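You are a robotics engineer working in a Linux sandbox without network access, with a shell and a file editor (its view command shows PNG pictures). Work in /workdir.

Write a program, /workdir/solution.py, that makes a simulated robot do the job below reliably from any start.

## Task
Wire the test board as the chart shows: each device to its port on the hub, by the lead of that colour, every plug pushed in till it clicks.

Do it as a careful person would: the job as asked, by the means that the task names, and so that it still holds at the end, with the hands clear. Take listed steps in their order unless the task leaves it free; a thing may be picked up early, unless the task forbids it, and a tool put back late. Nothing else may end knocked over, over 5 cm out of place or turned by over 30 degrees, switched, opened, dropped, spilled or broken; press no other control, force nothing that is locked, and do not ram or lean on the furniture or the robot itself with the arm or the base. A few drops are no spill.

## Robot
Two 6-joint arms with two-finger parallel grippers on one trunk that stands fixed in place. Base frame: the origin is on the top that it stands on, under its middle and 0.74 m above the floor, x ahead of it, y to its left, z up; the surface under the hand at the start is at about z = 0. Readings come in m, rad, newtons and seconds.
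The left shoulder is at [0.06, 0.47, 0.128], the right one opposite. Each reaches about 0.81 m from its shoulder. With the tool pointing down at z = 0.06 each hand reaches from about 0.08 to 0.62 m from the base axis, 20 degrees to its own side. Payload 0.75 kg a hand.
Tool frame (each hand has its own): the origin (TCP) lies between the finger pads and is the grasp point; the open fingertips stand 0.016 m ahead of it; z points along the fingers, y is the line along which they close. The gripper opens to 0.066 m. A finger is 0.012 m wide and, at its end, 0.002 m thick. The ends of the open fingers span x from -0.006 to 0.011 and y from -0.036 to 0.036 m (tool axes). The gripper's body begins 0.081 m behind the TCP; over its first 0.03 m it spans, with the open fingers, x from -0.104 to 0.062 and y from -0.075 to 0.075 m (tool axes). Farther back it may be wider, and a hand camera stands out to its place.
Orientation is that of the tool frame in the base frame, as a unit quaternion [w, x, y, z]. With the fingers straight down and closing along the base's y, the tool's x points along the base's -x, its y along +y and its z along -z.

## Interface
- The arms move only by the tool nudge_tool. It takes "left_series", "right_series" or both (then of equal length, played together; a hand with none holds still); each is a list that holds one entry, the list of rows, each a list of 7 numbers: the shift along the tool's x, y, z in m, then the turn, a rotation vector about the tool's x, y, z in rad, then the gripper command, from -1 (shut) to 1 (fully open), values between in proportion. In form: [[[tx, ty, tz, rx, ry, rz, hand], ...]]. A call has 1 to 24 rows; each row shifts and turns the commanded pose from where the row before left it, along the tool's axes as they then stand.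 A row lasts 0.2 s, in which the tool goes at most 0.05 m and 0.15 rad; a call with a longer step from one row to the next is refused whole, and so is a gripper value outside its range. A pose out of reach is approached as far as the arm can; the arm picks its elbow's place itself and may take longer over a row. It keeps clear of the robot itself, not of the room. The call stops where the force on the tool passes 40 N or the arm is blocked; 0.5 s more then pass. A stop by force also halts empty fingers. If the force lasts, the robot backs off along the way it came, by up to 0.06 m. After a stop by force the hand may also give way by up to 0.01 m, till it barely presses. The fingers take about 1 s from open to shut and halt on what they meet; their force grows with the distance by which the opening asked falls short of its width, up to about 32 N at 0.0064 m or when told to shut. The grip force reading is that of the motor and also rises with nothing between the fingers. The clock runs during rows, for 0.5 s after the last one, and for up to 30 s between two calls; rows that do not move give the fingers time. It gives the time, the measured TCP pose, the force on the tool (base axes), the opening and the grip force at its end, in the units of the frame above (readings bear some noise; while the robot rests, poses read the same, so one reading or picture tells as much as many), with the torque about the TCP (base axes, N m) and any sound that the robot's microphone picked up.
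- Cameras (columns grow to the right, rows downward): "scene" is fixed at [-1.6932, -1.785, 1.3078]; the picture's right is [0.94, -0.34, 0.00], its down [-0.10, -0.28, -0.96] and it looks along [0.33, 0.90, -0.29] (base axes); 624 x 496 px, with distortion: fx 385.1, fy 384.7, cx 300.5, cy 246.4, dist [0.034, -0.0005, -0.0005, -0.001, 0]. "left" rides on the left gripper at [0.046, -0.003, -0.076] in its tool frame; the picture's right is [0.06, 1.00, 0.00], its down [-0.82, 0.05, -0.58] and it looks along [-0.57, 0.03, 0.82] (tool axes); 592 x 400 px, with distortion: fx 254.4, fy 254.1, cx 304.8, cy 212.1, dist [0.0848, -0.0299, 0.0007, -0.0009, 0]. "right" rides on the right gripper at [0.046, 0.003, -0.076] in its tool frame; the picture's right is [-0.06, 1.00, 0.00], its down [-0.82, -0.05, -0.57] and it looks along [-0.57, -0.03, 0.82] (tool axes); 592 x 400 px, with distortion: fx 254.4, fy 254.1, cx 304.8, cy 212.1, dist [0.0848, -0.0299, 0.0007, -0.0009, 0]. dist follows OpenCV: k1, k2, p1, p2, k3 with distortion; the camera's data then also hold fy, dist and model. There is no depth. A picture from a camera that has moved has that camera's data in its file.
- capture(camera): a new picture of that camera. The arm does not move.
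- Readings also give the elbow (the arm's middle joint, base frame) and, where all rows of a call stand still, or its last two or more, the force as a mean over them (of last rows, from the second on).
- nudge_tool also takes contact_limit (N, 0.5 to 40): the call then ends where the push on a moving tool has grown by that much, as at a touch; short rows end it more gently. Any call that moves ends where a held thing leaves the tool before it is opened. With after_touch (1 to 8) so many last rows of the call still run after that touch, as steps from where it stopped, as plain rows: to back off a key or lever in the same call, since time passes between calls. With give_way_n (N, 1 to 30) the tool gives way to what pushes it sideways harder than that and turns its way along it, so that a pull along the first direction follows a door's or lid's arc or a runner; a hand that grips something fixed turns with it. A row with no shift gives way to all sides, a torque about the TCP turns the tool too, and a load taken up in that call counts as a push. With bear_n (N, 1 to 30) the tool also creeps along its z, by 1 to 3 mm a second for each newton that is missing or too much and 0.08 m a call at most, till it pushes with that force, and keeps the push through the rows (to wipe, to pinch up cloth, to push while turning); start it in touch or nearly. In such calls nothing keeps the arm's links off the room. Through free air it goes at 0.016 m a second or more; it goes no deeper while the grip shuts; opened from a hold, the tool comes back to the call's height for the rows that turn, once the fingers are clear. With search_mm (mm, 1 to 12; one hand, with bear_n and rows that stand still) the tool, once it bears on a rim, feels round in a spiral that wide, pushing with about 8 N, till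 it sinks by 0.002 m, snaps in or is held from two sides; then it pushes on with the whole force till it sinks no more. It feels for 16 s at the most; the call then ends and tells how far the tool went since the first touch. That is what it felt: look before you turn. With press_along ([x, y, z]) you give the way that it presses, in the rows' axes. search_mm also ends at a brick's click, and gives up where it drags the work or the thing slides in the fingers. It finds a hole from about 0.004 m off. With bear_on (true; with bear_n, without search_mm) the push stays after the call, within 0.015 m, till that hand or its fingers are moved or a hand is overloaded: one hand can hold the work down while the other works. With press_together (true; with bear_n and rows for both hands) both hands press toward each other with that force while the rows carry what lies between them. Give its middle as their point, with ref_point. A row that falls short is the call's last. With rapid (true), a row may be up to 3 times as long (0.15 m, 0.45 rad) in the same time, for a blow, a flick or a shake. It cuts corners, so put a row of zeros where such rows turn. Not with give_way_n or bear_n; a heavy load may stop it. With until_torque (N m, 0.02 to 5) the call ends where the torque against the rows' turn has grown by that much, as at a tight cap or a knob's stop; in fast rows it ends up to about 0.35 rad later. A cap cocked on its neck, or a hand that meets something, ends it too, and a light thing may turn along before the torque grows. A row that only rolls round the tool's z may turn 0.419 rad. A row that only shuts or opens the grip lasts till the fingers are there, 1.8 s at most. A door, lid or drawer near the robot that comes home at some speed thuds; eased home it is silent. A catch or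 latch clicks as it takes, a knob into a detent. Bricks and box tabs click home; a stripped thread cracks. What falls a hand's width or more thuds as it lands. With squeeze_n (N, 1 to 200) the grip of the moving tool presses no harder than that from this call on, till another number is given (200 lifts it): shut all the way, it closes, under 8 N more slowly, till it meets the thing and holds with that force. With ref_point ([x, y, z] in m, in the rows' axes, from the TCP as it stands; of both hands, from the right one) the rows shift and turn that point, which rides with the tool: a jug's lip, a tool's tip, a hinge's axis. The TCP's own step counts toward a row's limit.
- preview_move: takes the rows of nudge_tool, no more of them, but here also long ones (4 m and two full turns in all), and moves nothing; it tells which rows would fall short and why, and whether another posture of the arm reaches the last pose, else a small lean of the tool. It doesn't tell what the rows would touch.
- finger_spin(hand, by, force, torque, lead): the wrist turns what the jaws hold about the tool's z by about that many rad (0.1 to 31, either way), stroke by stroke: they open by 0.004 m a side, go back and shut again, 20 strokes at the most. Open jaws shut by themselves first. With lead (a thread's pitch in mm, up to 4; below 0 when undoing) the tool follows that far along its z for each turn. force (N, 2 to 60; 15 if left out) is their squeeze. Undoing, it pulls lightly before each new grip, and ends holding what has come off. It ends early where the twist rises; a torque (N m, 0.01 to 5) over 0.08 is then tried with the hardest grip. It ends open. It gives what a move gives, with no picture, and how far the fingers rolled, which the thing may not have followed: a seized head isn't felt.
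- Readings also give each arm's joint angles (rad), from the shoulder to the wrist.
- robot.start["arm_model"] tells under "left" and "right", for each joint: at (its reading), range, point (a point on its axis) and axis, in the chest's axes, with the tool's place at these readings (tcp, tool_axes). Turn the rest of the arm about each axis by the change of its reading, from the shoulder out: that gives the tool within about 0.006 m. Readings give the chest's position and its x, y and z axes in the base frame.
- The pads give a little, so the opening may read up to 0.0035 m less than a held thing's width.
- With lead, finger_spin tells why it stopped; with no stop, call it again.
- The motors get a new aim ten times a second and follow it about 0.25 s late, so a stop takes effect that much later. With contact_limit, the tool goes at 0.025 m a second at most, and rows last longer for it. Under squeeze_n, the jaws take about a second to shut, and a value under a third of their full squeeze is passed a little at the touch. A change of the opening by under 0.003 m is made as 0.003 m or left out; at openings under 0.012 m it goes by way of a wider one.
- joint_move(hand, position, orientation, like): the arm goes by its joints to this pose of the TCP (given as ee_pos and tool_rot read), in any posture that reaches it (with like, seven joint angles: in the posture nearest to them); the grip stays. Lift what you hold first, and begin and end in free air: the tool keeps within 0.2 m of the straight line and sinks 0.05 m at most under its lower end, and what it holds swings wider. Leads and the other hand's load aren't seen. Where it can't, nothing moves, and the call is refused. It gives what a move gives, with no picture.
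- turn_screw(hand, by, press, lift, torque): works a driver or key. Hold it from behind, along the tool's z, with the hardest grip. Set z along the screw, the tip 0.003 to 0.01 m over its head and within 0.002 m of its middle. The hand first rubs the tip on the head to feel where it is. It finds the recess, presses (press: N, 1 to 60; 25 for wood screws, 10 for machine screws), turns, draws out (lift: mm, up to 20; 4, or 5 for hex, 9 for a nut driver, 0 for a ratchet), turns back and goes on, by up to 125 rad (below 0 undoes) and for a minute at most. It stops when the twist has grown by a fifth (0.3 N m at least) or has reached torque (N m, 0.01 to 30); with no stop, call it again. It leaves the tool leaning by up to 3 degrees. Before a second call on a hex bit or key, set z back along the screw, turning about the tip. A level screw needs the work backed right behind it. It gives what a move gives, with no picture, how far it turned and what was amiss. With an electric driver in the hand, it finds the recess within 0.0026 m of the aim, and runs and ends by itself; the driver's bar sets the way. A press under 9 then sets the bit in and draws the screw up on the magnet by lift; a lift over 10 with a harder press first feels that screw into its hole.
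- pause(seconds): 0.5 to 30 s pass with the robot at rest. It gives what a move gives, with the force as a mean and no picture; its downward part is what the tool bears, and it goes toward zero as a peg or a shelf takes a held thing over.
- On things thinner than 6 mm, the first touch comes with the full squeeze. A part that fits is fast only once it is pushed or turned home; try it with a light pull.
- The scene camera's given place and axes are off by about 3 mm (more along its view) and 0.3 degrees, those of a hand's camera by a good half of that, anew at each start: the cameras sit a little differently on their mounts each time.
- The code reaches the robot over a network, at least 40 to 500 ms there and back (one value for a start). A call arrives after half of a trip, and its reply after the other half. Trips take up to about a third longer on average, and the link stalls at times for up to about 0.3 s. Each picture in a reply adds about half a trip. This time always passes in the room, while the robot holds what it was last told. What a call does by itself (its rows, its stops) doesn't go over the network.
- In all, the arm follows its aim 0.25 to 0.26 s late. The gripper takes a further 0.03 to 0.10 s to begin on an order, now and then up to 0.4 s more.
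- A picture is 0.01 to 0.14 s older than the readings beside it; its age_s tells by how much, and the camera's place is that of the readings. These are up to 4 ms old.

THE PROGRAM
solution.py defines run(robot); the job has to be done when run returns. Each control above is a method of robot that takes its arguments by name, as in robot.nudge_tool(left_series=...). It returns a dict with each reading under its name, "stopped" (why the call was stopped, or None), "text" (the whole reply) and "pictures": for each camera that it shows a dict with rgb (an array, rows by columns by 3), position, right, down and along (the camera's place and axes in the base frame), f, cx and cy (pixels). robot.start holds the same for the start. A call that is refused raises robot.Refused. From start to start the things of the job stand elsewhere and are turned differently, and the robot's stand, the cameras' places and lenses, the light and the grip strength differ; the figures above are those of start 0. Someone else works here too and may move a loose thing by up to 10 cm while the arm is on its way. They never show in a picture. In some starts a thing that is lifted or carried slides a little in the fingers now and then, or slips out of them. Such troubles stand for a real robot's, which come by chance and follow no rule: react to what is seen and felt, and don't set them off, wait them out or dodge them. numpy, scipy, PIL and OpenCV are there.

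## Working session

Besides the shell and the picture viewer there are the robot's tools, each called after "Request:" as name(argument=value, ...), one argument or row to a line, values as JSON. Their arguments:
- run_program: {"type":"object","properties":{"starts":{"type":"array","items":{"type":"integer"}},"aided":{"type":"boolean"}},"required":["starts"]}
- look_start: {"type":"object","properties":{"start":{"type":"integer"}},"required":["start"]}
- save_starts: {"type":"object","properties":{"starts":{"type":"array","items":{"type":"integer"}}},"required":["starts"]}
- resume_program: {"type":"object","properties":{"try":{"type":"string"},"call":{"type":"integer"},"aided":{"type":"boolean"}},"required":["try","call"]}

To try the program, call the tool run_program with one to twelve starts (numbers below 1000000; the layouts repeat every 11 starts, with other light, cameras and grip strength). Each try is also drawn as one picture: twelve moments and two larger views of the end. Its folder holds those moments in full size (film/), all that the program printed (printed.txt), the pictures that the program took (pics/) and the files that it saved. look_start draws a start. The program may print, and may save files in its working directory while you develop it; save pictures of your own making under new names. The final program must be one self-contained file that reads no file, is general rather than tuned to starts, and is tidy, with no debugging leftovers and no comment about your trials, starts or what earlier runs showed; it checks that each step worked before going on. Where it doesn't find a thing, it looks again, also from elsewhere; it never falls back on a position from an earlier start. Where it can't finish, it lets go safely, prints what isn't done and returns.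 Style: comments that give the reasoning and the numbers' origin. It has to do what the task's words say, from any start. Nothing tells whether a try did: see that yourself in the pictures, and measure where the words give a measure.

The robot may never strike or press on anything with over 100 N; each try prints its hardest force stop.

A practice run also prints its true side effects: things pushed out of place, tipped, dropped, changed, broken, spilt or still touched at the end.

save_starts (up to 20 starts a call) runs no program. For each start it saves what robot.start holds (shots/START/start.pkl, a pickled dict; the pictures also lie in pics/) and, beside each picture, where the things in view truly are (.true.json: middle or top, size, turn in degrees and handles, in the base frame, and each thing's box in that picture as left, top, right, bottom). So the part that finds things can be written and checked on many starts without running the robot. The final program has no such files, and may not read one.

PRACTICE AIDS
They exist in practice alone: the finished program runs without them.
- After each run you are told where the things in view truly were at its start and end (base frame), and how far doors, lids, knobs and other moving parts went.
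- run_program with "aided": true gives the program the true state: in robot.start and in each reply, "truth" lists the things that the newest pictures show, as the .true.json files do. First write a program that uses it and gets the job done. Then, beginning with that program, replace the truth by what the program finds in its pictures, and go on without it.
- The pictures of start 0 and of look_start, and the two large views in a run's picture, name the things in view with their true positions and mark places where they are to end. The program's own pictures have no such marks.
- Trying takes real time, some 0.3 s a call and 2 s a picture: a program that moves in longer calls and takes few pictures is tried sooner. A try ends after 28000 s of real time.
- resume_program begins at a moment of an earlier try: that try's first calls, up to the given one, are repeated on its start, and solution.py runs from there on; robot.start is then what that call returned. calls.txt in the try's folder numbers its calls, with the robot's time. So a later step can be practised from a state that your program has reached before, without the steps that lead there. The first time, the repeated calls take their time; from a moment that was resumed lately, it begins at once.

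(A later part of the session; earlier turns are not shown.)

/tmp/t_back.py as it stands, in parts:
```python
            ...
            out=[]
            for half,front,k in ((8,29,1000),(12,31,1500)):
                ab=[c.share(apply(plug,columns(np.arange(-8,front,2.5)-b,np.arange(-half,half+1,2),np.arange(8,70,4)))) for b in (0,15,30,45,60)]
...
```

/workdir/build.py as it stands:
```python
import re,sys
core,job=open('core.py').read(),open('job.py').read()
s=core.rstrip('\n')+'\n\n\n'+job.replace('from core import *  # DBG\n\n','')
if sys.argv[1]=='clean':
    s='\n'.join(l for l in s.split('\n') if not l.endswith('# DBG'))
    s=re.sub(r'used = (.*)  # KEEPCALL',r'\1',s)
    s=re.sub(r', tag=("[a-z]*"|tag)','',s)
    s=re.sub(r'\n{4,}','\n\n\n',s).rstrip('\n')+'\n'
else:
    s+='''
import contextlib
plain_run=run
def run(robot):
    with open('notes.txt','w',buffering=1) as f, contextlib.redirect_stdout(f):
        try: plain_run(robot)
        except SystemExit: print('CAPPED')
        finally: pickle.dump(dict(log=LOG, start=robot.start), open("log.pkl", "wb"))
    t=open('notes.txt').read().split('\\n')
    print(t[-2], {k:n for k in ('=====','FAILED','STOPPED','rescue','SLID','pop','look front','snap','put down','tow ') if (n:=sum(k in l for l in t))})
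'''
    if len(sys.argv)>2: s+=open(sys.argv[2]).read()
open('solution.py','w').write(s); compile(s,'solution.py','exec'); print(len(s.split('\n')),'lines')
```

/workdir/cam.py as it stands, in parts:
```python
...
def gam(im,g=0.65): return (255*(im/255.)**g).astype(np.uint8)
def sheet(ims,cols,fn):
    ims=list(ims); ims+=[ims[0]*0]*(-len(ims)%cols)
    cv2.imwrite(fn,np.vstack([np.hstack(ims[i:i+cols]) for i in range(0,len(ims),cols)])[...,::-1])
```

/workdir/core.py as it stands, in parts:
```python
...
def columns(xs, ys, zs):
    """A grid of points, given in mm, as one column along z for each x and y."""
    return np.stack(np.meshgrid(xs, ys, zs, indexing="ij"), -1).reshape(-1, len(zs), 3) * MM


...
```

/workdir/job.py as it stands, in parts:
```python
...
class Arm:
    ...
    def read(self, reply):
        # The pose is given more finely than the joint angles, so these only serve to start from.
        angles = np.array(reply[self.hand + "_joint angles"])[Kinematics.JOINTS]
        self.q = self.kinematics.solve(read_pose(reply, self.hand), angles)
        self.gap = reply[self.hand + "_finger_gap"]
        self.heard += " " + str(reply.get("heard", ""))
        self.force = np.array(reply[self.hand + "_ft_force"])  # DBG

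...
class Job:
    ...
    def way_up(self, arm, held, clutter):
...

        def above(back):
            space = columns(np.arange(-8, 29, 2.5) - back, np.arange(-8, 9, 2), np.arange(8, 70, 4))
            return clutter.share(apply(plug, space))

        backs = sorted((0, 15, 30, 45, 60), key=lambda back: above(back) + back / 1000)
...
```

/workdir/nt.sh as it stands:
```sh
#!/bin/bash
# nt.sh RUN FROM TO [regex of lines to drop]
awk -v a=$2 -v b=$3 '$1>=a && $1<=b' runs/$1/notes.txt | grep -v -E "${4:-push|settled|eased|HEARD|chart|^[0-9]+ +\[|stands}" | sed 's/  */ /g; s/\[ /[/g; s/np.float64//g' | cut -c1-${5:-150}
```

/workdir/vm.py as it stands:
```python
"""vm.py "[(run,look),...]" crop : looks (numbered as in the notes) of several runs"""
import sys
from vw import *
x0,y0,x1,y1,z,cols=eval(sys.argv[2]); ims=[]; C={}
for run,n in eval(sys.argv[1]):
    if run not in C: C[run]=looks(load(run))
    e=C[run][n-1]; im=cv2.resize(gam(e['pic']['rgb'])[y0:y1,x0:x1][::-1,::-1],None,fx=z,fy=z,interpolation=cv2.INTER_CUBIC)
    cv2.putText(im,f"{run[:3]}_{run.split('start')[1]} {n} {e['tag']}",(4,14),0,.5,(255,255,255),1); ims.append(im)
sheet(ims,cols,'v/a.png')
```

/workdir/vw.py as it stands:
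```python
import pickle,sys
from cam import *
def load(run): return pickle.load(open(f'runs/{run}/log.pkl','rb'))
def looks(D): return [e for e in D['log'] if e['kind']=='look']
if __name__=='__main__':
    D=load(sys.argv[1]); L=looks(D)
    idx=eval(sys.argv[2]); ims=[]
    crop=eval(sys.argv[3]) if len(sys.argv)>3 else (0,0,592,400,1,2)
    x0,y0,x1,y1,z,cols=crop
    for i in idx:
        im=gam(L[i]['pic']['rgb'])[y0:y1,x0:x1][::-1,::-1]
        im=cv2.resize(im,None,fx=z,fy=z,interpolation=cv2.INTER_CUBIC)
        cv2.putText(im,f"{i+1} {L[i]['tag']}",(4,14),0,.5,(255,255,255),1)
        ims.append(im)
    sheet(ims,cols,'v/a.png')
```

```bash
cd /workdir && python - <<'EOF'
s=open('job.py').read()
old='''        def above(back):
            space = columns(np.arange(-8, 29, 2.5) - back, np.arange(-8, 9, 2), np.arange(8, 70, 4))
'''
new='''        def above(back):
            """The space is wider than the plug, as a white lead across the bright nose shows only beside it."""
            space = columns(np.arange(-8, 29, 2.5) - back, np.arange(-12, 13, 2), np.arange(8, 70, 4))
'''
assert old in s; s=s.replace(old,new)
open('job.py','w').write(s)
EOF
sed -i 's/(12,31,1500)/(12,29,1000)/' /tmp/t_back.py; python /tmp/t_back.py 040_start116 040_start110 040_start111 040_start113 037_start69 037_start72 037_start74 037_start77 037_start78 039_start55 039_start56 039_start62 039_start63 2>&1 | cut -c1-170; ./nt.sh 040_start116 118 124 "settled|eased|chart" 220
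```

```text
040_start116 47 purple 0 [(0, [0.03, 0.01, 0.0, 0.0, 0.0]), (30, [0.08, 0.05, 0.0, 0.0, 0.01])]
040_start116 85 white 15 [(15, [0.18, 0.13, 0.13, 0.24, 0.3]), (0, [0.19, 0.18, 0.23, 0.29, 0.29])]
040_start116 114 white 0 [(0, [0.1, 0.09, 0.14, 0.07, 0.07]), (45, [0.12, 0.1, 0.15, 0.06, 0.06])]
040_start111 35 purple 30 [(30, [0.34, 0.07, 0.0, 0.0, 0.0]), (45, [0.34, 0.13, 0.02, 0.0, 0.0])]
040_start111 42 purple 30 [(30, [0.43, 0.13, 0.01, 0.0, 0.0]), (60, [0.37, 0.21, 0.08, 0.02, 0.0])]
040_start113 47 purple 30 [(30, [0.21, 0.04, 0.0, 0.0, 0.0]), (45, [0.23, 0.09, 0.02, 0.0, 0.0])]
037_start72 27 yellow 30 [(30, [0.5, 0.18, 0.01, 0.0, 0.0]), (45, [0.47, 0.21, 0.04, 0.0, 0.0])]
037_start74 41 white 30 [(15, [0.1, 0.01, 0.0, 0.0, 0.04]), (30, [0.09, 0.02, 0.0, 0.0, 0.03])]
037_start78 25 white 60 [(0, [0.06, 0.1, 0.11, 0.04, 0.0]), (60, [0.18, 0.15, 0.1, 0.03, 0.0])]
037_start78 35 purple 30 [(30, [0.33, 0.07, 0.0, 0.0, 0.0]), (45, [0.34, 0.15, 0.04, 0.0, 0.0])]
039_start55 21 purple 0 [(0, [0.01, 0.0, 0.0, 0.0, 0.12]), (15, [0.03, 0.0, 0.0, 0.0, 0.1])]
039_start56 48 purple 30 [(30, [0.33, 0.07, 0.0, 0.0, 0.0]), (45, [0.34, 0.15, 0.04, 0.0, 0.0])]
039_start56 66 yellow 0 [(0, [0.01, 0.0, 0.0, 0.0, 0.0]), (15, [0.02, 0.0, 0.0, 0.0, 0.0])]
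039_start62 57 red 15 [(15, [0.28, 0.01, 0.0, 0.0, 0.01]), (30, [0.31, 0.03, 0.0, 0.0, 0.01])]
039_start62 63 purple 45 [(45, [0.37, 0.31, 0.16, 0.01, 0.0]), (60, [0.41, 0.29, 0.16, 0.02, 0.0])]
039_start63 44 red 30 [(30, [0.05, 0.05, 0.01, 0.0, 0.0]), (0, [0.04, 0.04, 0.01, 0.0, 0.0])]
118 again [-0.9 2. 4.1 16.8 15.6 7.8] [(0.9)]
118 plan right [4. 2. 0. 21. 0.] clutter 0.08 plain 0.18 bend 1.15
118 grip 0.0144 [3.3 0.9 15.3 7.6 155.3 -48.6]
118 back 0 [0.06, 0.33, 0.39, 0.23, 0.02]
119 look front ['USB'] [-0. -0.3 0. -0. -0. -0. ]
119 held [1.7 1.1 0.9 -0.4 0.4 -2.9] 0.3 [4.1 0.1 0.7 3.2 36. -1.6] 0.54 
119 again from [-0. 3.5 3.1]
119 again from [-0. 3.1 2.4]
119 STOPPED stopped in row 3 (right hand): the force on the tool passed its limit at 40 N (the readings are from after the stop); the commanded pose is now the measured one [-19.7 -83.6 54.7]
119 FAILED ('white',) stopped in row 3 (right hand): the force on the tool passed its limit at 40 N (the readings are from after the stop); the commanded pose is now the measured one
119 off [1.5 -0.1 10.2 0.3 -0.5 -0.4] [3.7 2.3 13.3] at [-69.9 -83.6 20.2]
120 seen white [-87.1 -101.8 11. 33.5 30.8] 0.88
121 seen white [-86.8 -101.7 11.1 33.8 31.3] 0.90
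121 ===== white USB [-86.8 -101.7 11.1 33.8 7. 31.3] 18:35:46
122 again [0.2 0.7 1.2 8.4 7.6 -1.4] [(0.88)]
122 plan right [12. -5. 0. 21. 0.] clutter 0.13 plain 0.16 bend 1.3
122 grip 0.0129 [-2.7 -0.7 17.1 6.7 -156.4 64.6]
122 put down [-90. -80.4 7. ] 1.77 hooked
122 ===== again orange LAMP 2.2204351213391798
123 again [-0.2 -1.7 -0.9 11.8 1.4 4.1] [(0.99)]
123 plan right [12. -1. 0. 28. 0.] clutter 0.0 plain 0.0 bend 1.43
123 grip 0.014 [-0.8 0.9 12.3 2.2 -166.2 17.2]
123 push 7 [-2.3 -2.6 -0.9 0. 1. 4.4] [-3.5 -1.8 1.8] 24
123 push 12 [-2.1 -2.9 -0.8 -0.2 1.3 4.3] [-11.8 -3. 2.2] 24
123 push 17 [-0.1 -3. -0.5 -0.1 1.2 4.4] [-15.9 -3.1 -0.5] 24
123 push 21 [0.3 -3. -0.4 -0.1 1.4 4.5] [-27.9 -6.5 -0.6] 24
123 pushed [0.4 -3.1 -0.3 -0.1 1.7 4.4] [-32. -5.7 1. ]
123 push 24 [0.5 -1.7 -0.6 0.2 1.7 4.1] [-0.3 1.6 0.9] 24
123 pushed [0.7 -2.8 -0.5 0.1 2. 4.1] [-37.7 -8.1 1.7]
123 push 26 [0.4 -1.7 -0.4 0.1 2.1 3.9] [3.2 3.7 3. ] 24
123 pushed [1. -2.7 -1.5 -0. 2.5 3.7] [-36.7 -6.4 8.9]
123 push 26 [0.8 -1.6 -1.2 0. 2.6 3.5] [-1.1 1.5 2.3] 24
123 STOPPED stopped in row 10 (right hand): the force on the tool passed its limit at 40 N (the readings are from after the stop); the commanded pose is now the measured one [-16. -120.7 51.2]
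123 push 28 [0.9 -1.5 -0.8 0. 2.9 3.5] [3.9 3.2 1.2] 24
123 STOPPED stopped in row 4 (right hand): the force on the tool passed its limit at 40 N (the readings are from after the stop); the commanded pose is now the measured one [-15.9 -120.7 51.2]
124 stands lamp [((0.4), (1.0)), ((0.5), (1.0)), ((4.0), (0.51))]
124 stands camera [((-0.4), (0.91)), ((-0.4), (0.91)), ((4.2), (0.4))]
```

```bash
cd /workdir && python vm.py "[('040_start116',k) for k in (65,74,78,100,117,119,121,123,140)]" "(100,60,500,400,1.2,3)"
```

```text
(no output)
```

View /workdir/v/a.png

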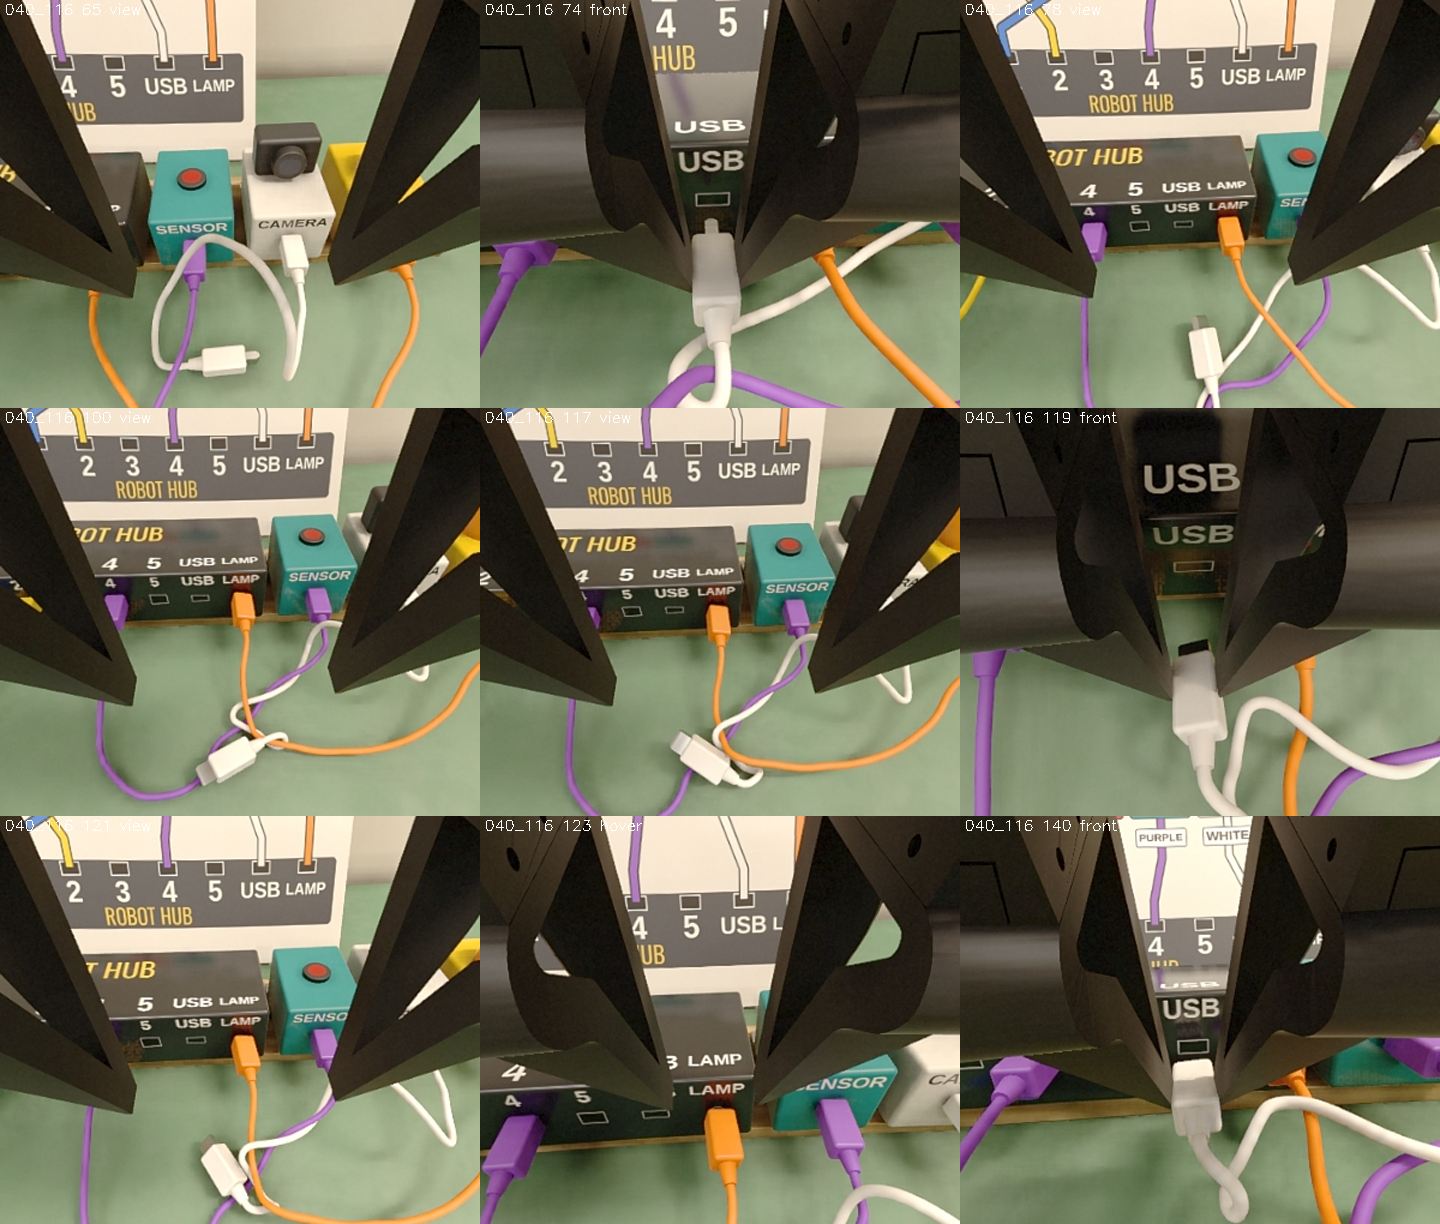

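```bash
cd /workdir && cp job.py old/job_041.py && cp core.py old/core_041.py && python build.py clean && grep -n -E "DBG|KEEPCALL|note\(|tag=|LOG|pickle|truth" solution.py; awk 'length>120' solution.py | wc -l; cp solution.py old/solution_041_clean.py
```

```text
1707 lines
0
```

Request:
run_program(
  starts=[220,221,222,223,224,225,226,227,228,229,230],
)

```text
start 220: the program ran to its end; ended at 767 s after 350 calls; force stops 0; side effects: none; picture: runs/041_start220/film.png
truly, at the start (base frame, m): red lead middle [0.204, 0.33, 0.003]; red plug middle [0.302, 0.359, 0.007], turned -91.0 degrees; red plug middle [0.3, 0.297, 0.007], turned -91.0 degrees; blue lead middle [0.206, 0.113, 0.003]; blue plug middle [0.3, 0.17, 0.007], turned -97.0 degrees; blue plug middle [0.292, 0.108, 0.007], turned -97.0 degrees; purple lead middle [0.117, -0.026, 0.003]; white lead middle [0.205, -0.144, 0.003]; white plug middle [0.284, -0.072, 0.007], turned -77.0 degrees; white plug middle [0.298, -0.132, 0.007], turned -77.0 degrees; orange plug middle [0.261, -0.329, 0.007], turned -111.0 degrees; orange plug middle [0.239, -0.387, 0.007], turned -111.0 degrees; wiring chart middle [0.577, -0.059, 0.133], turned -88.0 degrees
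truly, at the end (base frame, m): red lead middle [0.25, 0.225, 0.026]; red plug middle [0.331, 0.33, 0.04], turned -90.0 degrees; yellow lead middle [0.249, 0.152, 0.025]; yellow plug middle [0.333, 0.252, 0.04], turned -90.0 degrees; blue lead middle [0.247, 0.106, 0.021]; blue plug middle [0.333, 0.182, 0.04], turned -90.0 degrees; purple lead middle [0.243, -0.1, 0.023]; purple plug middle [0.333, -0.017, 0.04], turned -90.0 degrees; purple plug middle [0.333, -0.182, 0.04], turned -90.0 degrees; white lead middle [0.246, -0.179, 0.021]; white plug middle [0.331, -0.085, 0.04], turned -90.0 degrees; white plug middle [0.331, -0.252, 0.04], turned -90.0 degrees; orange lead middle [0.249, -0.221, 0.027]; orange plug middle [0.331, -0.119, 0.04], turned -90.0 degrees; orange plug middle [0.331, -0.324, 0.04], turned -90.0 degrees
All leads are plugged in as the chart shows.

start 221: the program ran to its end; ended at 913 s after 652 calls; force stops 0; side effects: none; picture: runs/041_start221/film.png
truly, at the start (base frame, m): purple plug middle [0.223, -0.017, 0.007], turned -95.0 degrees; purple plug middle [0.218, -0.079, 0.007], turned -95.0 degrees; orange lead middle [0.176, -0.257, 0.003]; orange plug middle [0.214, -0.158, 0.007], turned -69.0 degrees; orange plug middle [0.236, -0.216, 0.007], turned -69.0 degrees; wiring chart middle [0.515, -0.134, 0.133], turned -91.0 degrees
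truly, at the end (base frame, m): red lead middle [0.201, 0.224, 0.026]; red plug middle [0.281, 0.33, 0.04], turned -89.0 degrees; yellow lead middle [0.199, 0.152, 0.023]; yellow plug middle [0.283, 0.252, 0.04], turned -90.0 degrees; blue plug middle [0.283, 0.182, 0.04], turned -90.0 degrees; purple lead middle [0.193, -0.099, 0.023]; purple plug middle [0.283, -0.182, 0.04], turned -90.0 degrees; white lead middle [0.194, -0.169, 0.021]; white plug middle [0.281, -0.085, 0.04], turned -90.0 degrees; white plug middle [0.281, -0.252, 0.04], turned -90.0 degrees; orange lead middle [0.208, -0.233, 0.022]; orange plug middle [0.281, -0.119, 0.04], turned -90.0 degrees; orange plug middle [0.281, -0.324, 0.04], turned -90.0 degrees; wiring chart middle [0.515, -0.134, 0.133], turned -91.0 degrees
All leads are plugged in as the chart shows.

start 222: the program ran to its end; ended at 751 s after 345 calls; force stops 0; side effects: none; picture: runs/041_start222/film.png
truly, at the start (base frame, m): red lead middle [0.173, 0.322, 0.004]; red plug middle [0.258, 0.374, 0.007], turned -77.0 degrees; red plug middle [0.277, 0.314, 0.007], turned -81.0 degrees; yellow lead middle [0.166, 0.284, 0.004]; yellow plug middle [0.267, 0.255, 0.007], turned -119.0 degrees; yellow plug middle [0.231, 0.208, 0.007], turned -122.0 degrees; blue lead middle [0.242, 0.178, 0.003]; blue plug middle [0.344, 0.213, 0.007], turned -116.0 degrees; blue plug middle [0.317, 0.157, 0.007], turned -116.0 degrees; purple lead middle [0.205, -0.047, 0.003]; purple plug middle [0.3, -0.007, 0.007], turned -85.0 degrees; purple plug middle [0.305, -0.069, 0.007], turned -85.0 degrees; white lead middle [0.174, -0.128, 0.003]; white plug middle [0.273, -0.105, 0.007], turned -94.0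 degrees; white plug middle [0.268, -0.167, 0.007], turned -94.0 degrees; orange lead middle [0.185, -0.228, 0.003]
truly, at the end (base frame, m): red lead middle [0.301, 0.275, 0.027]; red plug middle [0.381, 0.38, 0.04], turned -90.0 degrees; yellow lead middle [0.299, 0.202, 0.025]; yellow plug middle [0.383, 0.302, 0.04], turned -90.0 degrees; blue plug middle [0.383, 0.232, 0.04], turned -90.0 degrees; purple lead middle [0.294, -0.049, 0.02]; purple plug middle [0.383, 0.033, 0.04], turned -90.0 degrees; white lead middle [0.294, -0.119, 0.022]; orange lead middle [0.299, -0.171, 0.025]; orange plug middle [0.381, -0.274, 0.04], turned -90.0 degrees
All leads are plugged in as the chart shows.

start 223: the program ran to its end; ended at 1058 s after 547 calls; force stops 0; side effects: none; picture: runs/041_start223/film.png
truly, at the start (base frame, m): red lead middle [0.042, 0.211, 0.003]; red plug middle [0.137, 0.247, 0.007], turned -87.0 degrees; red plug middle [0.14, 0.185, 0.007], turned -87.0 degrees; yellow lead middle [0.13, 0.079, 0.003]; yellow plug middle [0.22, 0.131, 0.007], turned -77.0 degrees; yellow plug middle [0.233, 0.07, 0.007], turned -77.0 degrees; blue lead middle [0.121, -0.022, 0.003]; blue plug middle [0.215, 0.02, 0.007], turned -83.0 degrees; blue plug middle [0.223, -0.041, 0.007], turned -83.0 degrees; purple lead middle [0.125, -0.117, 0.003]; purple plug middle [0.228, -0.123, 0.007], turned -111.0 degrees; purple plug middle [0.206, -0.181, 0.007], turned -111.0 degrees; white lead middle [0.137, -0.307, 0.003]; white plug middle [0.231, -0.282, 0.007], turned -93.0 degrees; white plug middle [0.228, -0.344, 0.007], turned -93.0 degrees; orange lead middle [-0.026, -0.318, 0.003]
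truly, at the end (base frame, m): red lead middle [0.201, 0.125, 0.028]; red plug middle [0.281, 0.23, 0.04], turned -90.0 degrees; red plug middle [0.281, 0.019, 0.04], turned -90.0 degrees; yellow lead middle [0.199, 0.052, 0.024]; yellow plug middle [0.283, 0.152, 0.04], turned -90.0 degrees; yellow plug middle [0.283, -0.049, 0.04], turned -90.0 degrees; blue lead middle [0.188, 0.031, 0.02]; blue plug middle [0.283, 0.081, 0.04], turned -87.0 degrees; blue plug middle [0.283, -0.015, 0.04], turned -90.0 degrees; purple lead middle [0.193, -0.199, 0.022]; purple plug middle [0.283, -0.117, 0.04], turned -90.0 degrees; purple plug middle [0.283, -0.282, 0.04], turned -90.0 degrees; white lead middle [0.195, -0.268, 0.021]; white plug middle [0.281, -0.185, 0.04], turned -90.0 degrees; white plug middle [0.281, -0.352, 0.04], turned -90.0 degrees; orange lead middle [0.199, -0.322, 0.028]
All leads are plugged in as the chart shows.

start 224: the program ran to its end; ended at 824 s after 357 calls; force stops 0; side effects: none; picture: runs/041_start224/film.png
truly, at the start (base frame, m): red lead middle [0.355, 0.307, 0.003]; yellow lead middle [0.255, 0.152, 0.003]; yellow plug middle [0.356, 0.175, 0.007], turned -95.0 degrees; yellow plug middle [0.351, 0.113, 0.007], turned -95.0 degrees; blue lead middle [0.249, -0.014, 0.004]; blue plug middle [0.348, 0.014, 0.007], turned -92.0 degrees; blue plug middle [0.347, -0.048, 0.007], turned -92.0 degrees; purple lead middle [0.35, -0.038, 0.003]; purple plug middle [0.448, -0.005, 0.007], turned -89.0 degrees; purple plug middle [0.449, -0.067, 0.007], turned -89.0 degrees; white lead middle [0.263, -0.172, 0.003]; white plug middle [0.361, -0.198, 0.007], turned -123.0 degrees; white plug middle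 [0.328, -0.25, 0.007], turned -123.0 degrees; orange lead middle [0.281, -0.373, 0.003]; orange plug middle [0.379, -0.347, 0.007], turned -93.0 degrees; orange plug middle [0.376, -0.409, 0.007], turned -93.0 degrees
truly, at the end (base frame, m): red lead middle [0.401, 0.175, 0.028]; red plug middle [0.481, 0.28, 0.04], turned -90.0 degrees; yellow lead middle [0.399, 0.103, 0.025]; yellow plug middle [0.483, 0.202, 0.04], turned -90.0 degrees; blue plug middle [0.483, 0.132, 0.04], turned -90.0 degrees; purple lead middle [0.392, -0.15, 0.024]; purple plug middle [0.483, -0.232, 0.04], turned -90.0 degrees; white lead middle [0.394, -0.218, 0.021]; white plug middle [0.481, -0.135, 0.04], turned -90.0 degrees; white plug middle [0.481, -0.302, 0.04], turned -90.0 degrees; orange lead middle [0.4, -0.271, 0.024]; orange plug middle [0.481, -0.374, 0.04], turned -90.0 degrees
All leads are plugged in as the chart shows.

start 225: the program ran to its end; ended at 730 s after 324 calls; force stops 0; side effects: none; picture: runs/041_start225/film.png
truly, at the start (base frame, m): red lead middle [0.137, 0.321, 0.003]; red plug middle [0.238, 0.318, 0.007], turned -74.0 degrees; yellow lead middle [0.158, 0.205, 0.003]; yellow plug middle [0.25, 0.251, 0.007], turned -81.0 degrees; yellow plug middle [0.26, 0.19, 0.007], turned -81.0 degrees; blue lead middle [0.155, 0.083, 0.003]; blue plug middle [0.25, 0.121, 0.007], turned -85.0 degrees; blue plug middle [0.255, 0.059, 0.007], turned -85.0 degrees; purple lead middle [0.12, -0.039, 0.003]; purple plug middle [0.219, -0.011, 0.007], turned -92.0 degrees; white lead middle [0.155, -0.172, 0.003]; orange plug middle [0.238, -0.285, 0.007], turned -70.0 degrees; wiring chart middle [0.565, 0.107, 0.133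], turned -91.0 degrees
truly, at the end (base frame, m): red lead middle [0.251, 0.275, 0.023]; red plug middle [0.331, 0.38, 0.04], turned -90.0 degrees; yellow lead middle [0.25, 0.201, 0.02]; yellow plug middle [0.333, 0.302, 0.04], turned -89.0 degrees; blue lead middle [0.238, 0.184, 0.021]; blue plug middle [0.333, 0.232, 0.04], turned -90.0 degrees; purple lead middle [0.244, -0.049, 0.02]; purple plug middle [0.333, -0.132, 0.04], turned -90.0 degrees; white lead middle [0.243, -0.118, 0.022]; white plug middle [0.331, -0.035, 0.04], turned -90.0 degrees; white plug middle [0.331, -0.202, 0.04], turned -90.0 degrees; orange lead middle [0.249, -0.171, 0.026]; orange plug middle [0.331, -0.069, 0.04], turned -90.0 degrees; orange plug middle [0.331, -0.274, 0.04], turned -91.0 degrees; wiring chart middle [0.565, 0.107, 0.133], turned -91.0 degrees
All leads are plugged in as the chart shows.

start 226: the program ran to its end; ended at 815 s after 340 calls; force stops 0; side effects: none; picture: runs/041_start226/film.png
truly, at the start (base frame, m): red lead middle [0.341, 0.274, 0.003]; red plug middle [0.428, 0.326, 0.007], turned -77.0 degrees; red plug middle [0.443, 0.266, 0.007], turned -77.0 degrees; yellow lead middle [0.338, 0.165, 0.003]; yellow plug middle [0.441, 0.179, 0.007], turned -100.0 degrees; yellow plug middle [0.43, 0.118, 0.007], turned -100.0 degrees; blue lead middle [0.333, -0.015, 0.003]; blue plug middle [0.411, 0.054, 0.007], turned -66.0 degrees; blue plug middle [0.436, -0.003, 0.007], turned -66.0 degrees; purple lead middle [0.268, -0.125, 0.003]; purple plug middle [0.367, -0.097, 0.007], turned -92.0 degrees; purple plug middle [0.365, -0.159, 0.007], turned -92.0 degrees; white lead middle [0.332, -0.198, 0.003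]; white plug middle [0.437, -0.202, 0.007], turned -117.0 degrees; white plug middle [0.409, -0.258, 0.007], turned -117.0 degrees; orange lead middle [0.311, -0.382, 0.003]
truly, at the end (base frame, m): red lead middle [0.4, 0.175, 0.028]; red plug middle [0.481, 0.28, 0.04], turned -90.0 degrees; yellow lead middle [0.398, 0.102, 0.026]; yellow plug middle [0.483, 0.202, 0.04], turned -89.0 degrees; blue lead middle [0.388, 0.084, 0.021]; blue plug middle [0.483, 0.132, 0.04], turned -90.0 degrees; purple lead middle [0.393, -0.149, 0.023]; purple plug middle [0.483, -0.067, 0.04], turned -90.0 degrees; purple plug middle [0.483, -0.232, 0.04], turned -90.0 degrees; white lead middle [0.394, -0.224, 0.021]; white plug middle [0.481, -0.302, 0.04], turned -90.0 degrees; orange lead middle [0.399, -0.271, 0.027]; orange plug middle [0.481, -0.374, 0.04], turned -90.0 degrees
All leads are plugged in as the chart shows.

start 227: the program ran to its end; ended at 679 s after 327 calls; force stops 0; side effects: none; picture: runs/041_start227/film.png
truly, at the start (base frame, m): blue lead middle [0.137, 0.054, 0.003]; blue plug middle [0.236, 0.083, 0.007], turned -91.0 degrees; blue plug middle [0.236, 0.021, 0.007], turned -91.0 degrees; purple lead middle [0.187, -0.055, 0.003]; purple plug middle [0.287, -0.029, 0.007], turned -93.0 degrees; purple plug middle [0.284, -0.091, 0.007], turned -93.0 degrees; white lead middle [0.081, -0.233, 0.003]; orange lead middle [0.127, -0.245, 0.004]; wiring chart middle [0.565, -0.016, 0.133], turned -90.0 degrees
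truly, at the end (base frame, m): red lead middle [0.251, 0.225, 0.024]; red plug middle [0.331, 0.33, 0.04], turned -90.0 degrees; yellow lead middle [0.249, 0.152, 0.024]; yellow plug middle [0.333, 0.252, 0.04], turned -90.0 degrees; blue lead middle [0.237, 0.135, 0.023]; blue plug middle [0.333, 0.182, 0.04], turned -91.0 degrees; purple lead middle [0.244, -0.099, 0.021]; purple plug middle [0.333, -0.182, 0.04], turned -90.0 degrees; white lead middle [0.243, -0.168, 0.022]; white plug middle [0.331, -0.085, 0.04], turned -90.0 degrees; white plug middle [0.331, -0.252, 0.04], turned -90.0 degrees; orange lead middle [0.249, -0.221, 0.027]; orange plug middle [0.331, -0.119, 0.041], turned -90.0 degrees; orange plug middle [0.331, -0.324, 0.04], turned -90.0 degrees
All leads are plugged in as the chart shows.

start 228: the program ran to its end; ended at 806 s after 323 calls; force stops 0; side effects: none; picture: runs/041_start228/film.png
truly, at the start (base frame, m): red lead middle [0.253, 0.33, 0.003]; red plug middle [0.354, 0.345, 0.007], turned -99.0 degrees; red plug middle [0.344, 0.284, 0.007], turned -99.0 degrees; yellow plug middle [0.248, 0.199, 0.007], turned -109.0 degrees; blue lead middle [0.195, 0.042, 0.003]; blue plug middle [0.295, 0.068, 0.007], turned -93.0 degrees; blue plug middle [0.292, 0.006, 0.007], turned -93.0 degrees; purple lead middle [0.228, -0.052, 0.003]; purple plug middle [0.331, -0.042, 0.007], turned -102.0 degrees; purple plug middle [0.318, -0.102, 0.007], turned -102.0 degrees; white lead middle [0.142, -0.172, 0.003]; orange lead middle [0.23, -0.228, 0.003]; orange plug middle [0.336, -0.212, 0.007], turned -121.0 degrees; orange plug middle [0.304, -0.265, 0.007], turned -121.0 degrees; wiring chart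 middle [0.641, 0.04, 0.133], turned -90.0 degrees
truly, at the end (base frame, m): red lead middle [0.301, 0.225, 0.025]; red plug middle [0.381, 0.33, 0.04], turned -90.0 degrees; yellow lead middle [0.299, 0.152, 0.022]; yellow plug middle [0.383, 0.252, 0.04], turned -90.0 degrees; blue lead middle [0.287, 0.134, 0.023]; blue plug middle [0.383, 0.182, 0.04], turned -90.0 degrees; purple lead middle [0.293, -0.099, 0.022]; white lead middle [0.294, -0.167, 0.022]; white plug middle [0.381, -0.085, 0.04], turned -90.0 degrees; orange lead middle [0.303, -0.231, 0.024]; orange plug middle [0.381, -0.119, 0.04], turned -89.0 degrees; orange plug middle [0.381, -0.324, 0.04], turned -90.0 degrees
All leads are plugged in as the chart shows.

start 229: the program ran to its end; ended at 725 s after 324 calls; force stops 0; side effects: none; picture: runs/041_start229/film.png
truly, at the start (base frame, m): red lead middle [0.283, 0.356, 0.003]; red plug middle [0.376, 0.397, 0.007], turned -84.0 degrees; red plug middle [0.382, 0.335, 0.007], turned -84.0 degrees; yellow lead middle [0.226, 0.167, 0.003]; yellow plug middle [0.327, 0.19, 0.007], turned -95.0 degrees; yellow plug middle [0.321, 0.128, 0.007], turned -95.0 degrees; blue lead middle [0.297, 0.151, 0.004]; blue plug middle [0.401, 0.165, 0.007], turned -101.0 degrees; blue plug middle [0.389, 0.104, 0.007], turned -101.0 degrees; purple lead middle [0.234, -0.038, 0.003]; purple plug middle [0.337, -0.03, 0.007], turned -103.0 degrees; purple plug middle [0.324, -0.09, 0.007], turned -103.0 degrees; white lead middle [0.252, -0.212, 0.003]; white plug middle [0.339, -0.16, 0.007], turned -77.0 degrees; white plug middle [0.353, -0.22, 0.007], turned -77.0 degrees; orange lead middle [0.304, -0.396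, 0.003]
truly, at the end (base frame, m): red lead middle [0.35, 0.224, 0.027]; red plug middle [0.431, 0.33, 0.04], turned -90.0 degrees; yellow lead middle [0.349, 0.152, 0.023]; yellow plug middle [0.433, 0.252, 0.04], turned -90.0 degrees; blue lead middle [0.338, 0.132, 0.02]; blue plug middle [0.433, 0.182, 0.04], turned -90.0 degrees; purple lead middle [0.344, -0.099, 0.02]; white lead middle [0.344, -0.168, 0.022]; white plug middle [0.431, -0.252, 0.04], turned -90.0 degrees; orange lead middle [0.349, -0.221, 0.025]; orange plug middle [0.431, -0.324, 0.04], turned -91.0 degrees
All leads are plugged in as the chart shows.

start 230: the program ran to its end; ended at 755 s after 348 calls; force stops 0; side effects: none; picture: runs/041_start230/film.png
truly, at the start (base frame, m): red lead middle [0.205, 0.238, 0.003]; red plug middle [0.307, 0.247, 0.007], turned -103.0 degrees; red plug middle [0.293, 0.187, 0.007], turned -103.0 degrees; yellow lead middle [0.191, 0.107, 0.003]; yellow plug middle [0.293, 0.124, 0.007], turned -98.0 degrees; yellow plug middle [0.285, 0.063, 0.007], turned -97.0 degrees; blue lead middle [0.17, -0.009, 0.003]; blue plug middle [0.27, 0.018, 0.007], turned -92.0 degrees; blue plug middle [0.267, -0.044, 0.007], turned -92.0 degrees; purple lead middle [0.222, -0.128, 0.003]; purple plug middle [0.317, -0.089, 0.007], turned -86.0 degrees; purple plug middle [0.322, -0.151, 0.007], turned -86.0 degrees; white lead middle [0.259, -0.257, 0.003]; white plug middle [0.357, -0.23, 0.007], turned -93.0 degrees; white plug middle [0.354, -0.292, 0.007], turned -93.0 degrees; orange lead middle [0.266, -0.513, 0.003]
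truly, at the end (base frame, m): red lead middle [0.3, 0.125, 0.028]; red plug middle [0.381, 0.23, 0.04], turned -90.0 degrees; red plug middle [0.381, 0.019, 0.04], turned -90.0 degrees; yellow lead middle [0.299, 0.052, 0.024]; yellow plug middle [0.383, 0.152, 0.04], turned -90.0 degrees; yellow plug middle [0.383, -0.049, 0.04], turned -90.0 degrees; blue lead middle [0.288, 0.034, 0.02]; blue plug middle [0.383, 0.082, 0.04], turned -90.0 degrees; blue plug middle [0.383, -0.015, 0.04], turned -90.0 degrees; purple lead middle [0.293, -0.2, 0.025]; purple plug middle [0.383, -0.117, 0.04], turned -90.0 degrees; purple plug middle [0.383, -0.282, 0.04], turned -90.0 degrees; white lead middle [0.293, -0.268, 0.02]; white plug middle [0.381, -0.185, 0.04], turned -90.0 degrees; white plug middle [0.38, -0.352, 0.04], turned -91.0 degrees; orange lead middle [0.299, -0.321, 0.025]
All leads are plugged in as the chart shows.
```

```bash
cd /workdir && cat vp.py; ls runs/041_start220/pics | tail -24; grep -c . runs/041_start220/calls.txt; tail -5 runs/041_start220/calls.txt | cut -c1-300; grep -l -i -E "pop|thud|left the" runs/041_*/calls.txt runs/041_*/printed.txt
```

```text
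"""vp.py RUN "[numbers]" [crop]: the pictures of a run without log"""
import sys,glob
from cam import *
from PIL import Image
fs=sorted(glob.glob(f'runs/{sys.argv[1]}/pics/*.png'))
fs=[f for f in fs if not f.split('/')[-1].startswith('000')]
if len(sys.argv)==2: print(len(fs),' '.join(f"{i}:{f.split('/')[-1][:-4]}" for i,f in enumerate(fs))); sys.exit()
x0,y0,x1,y1,z,cols=eval(sys.argv[3]) if len(sys.argv)>3 else (0,0,592,400,0.55,4)
ims=[]
for i in eval(sys.argv[2]):
    im=gam(np.array(Image.open(fs[i]).convert('RGB')))[y0:y1,x0:x1][::-1,::-1]
    im=cv2.resize(im,None,fx=z,fy=z,interpolation=cv2.INTER_AREA if z<1 else cv2.INTER_CUBIC)
    cv2.putText(im,f"{i} {fs[i].split('/')[-1][:-4]}",(4,14),0,.5,(255,255,255),1); ims.append(im)
sheet(ims,cols,'v/a.png')
335_right.json
335_right.png
340_right.json
340_right.png
355_right.json
355_right.png
358_right.json
358_right.png
360_right.json
360_right.png
368_right.json
368_right.png
381_right.json
381_right.png
383_right.json
383_right.png
385_right.json
385_right.png
389_left.json
389_left.png
391_left.json
391_left.png
393_left.json
393_left.png
350
346 760.1 s nudge_tool
347 760.4 s capture
348 763.2 s nudge_tool
349 763.5 s capture
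350 767.2 s nudge_tool
```

```bash
cd /workdir && cat > vi.py <<'EOF'
"""vi.py RUNS...: the last inspection pictures of each run, one row a run, left end of the board first"""
import sys,glob
from cam import *
from PIL import Image
ims=[]
for run in sys.argv[1:]:
    fs=sorted(glob.glob(f'runs/{run}/pics/*.png'),key=lambda f:int(f.split('/')[-1].split('_')[0]))[-7:][::-1]
    for f in fs:
        im=gam(np.array(Image.open(f).convert('RGB')))[130:400,190:420][::-1,::-1].copy()
        cv2.putText(im,f"{run[-3:]} {f.split('/')[-1][:-4]}",(4,262),0,.45,(0,0,0),1); ims.append(im)
sheet(ims,7,'v/a.png')
EOF
python vi.py 041_start22{0,1,2,3}
```

```text
(no output)
```

View /workdir/v/a.png

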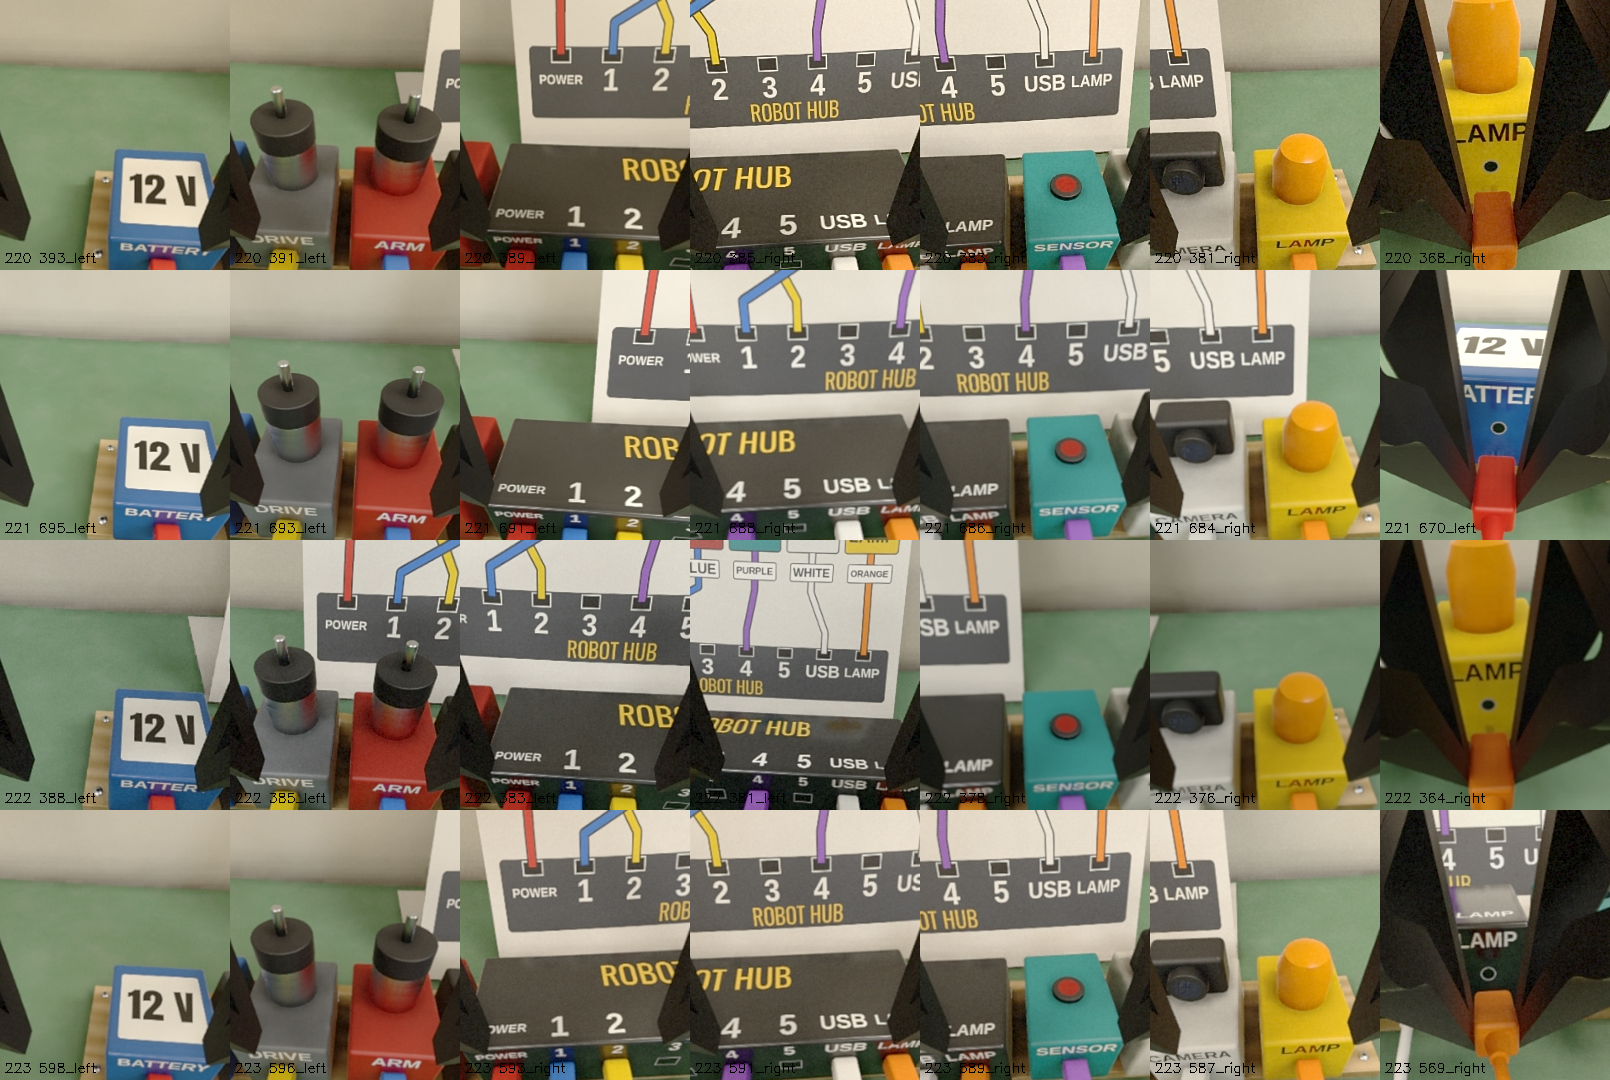

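```bash
cd /workdir && sed -i 's/\[-7:\]/[-6:]/; s/\[130:400,190:420\]/[65:175,170:440]/; s/(4,262)/(4,105)/; s/sheet(ims,7/sheet(ims,6/' vi.py && python vi.py 041_start22{0,1,2,3,4,5,6,7,8,9} 041_start230
```

```text
(no output)
```

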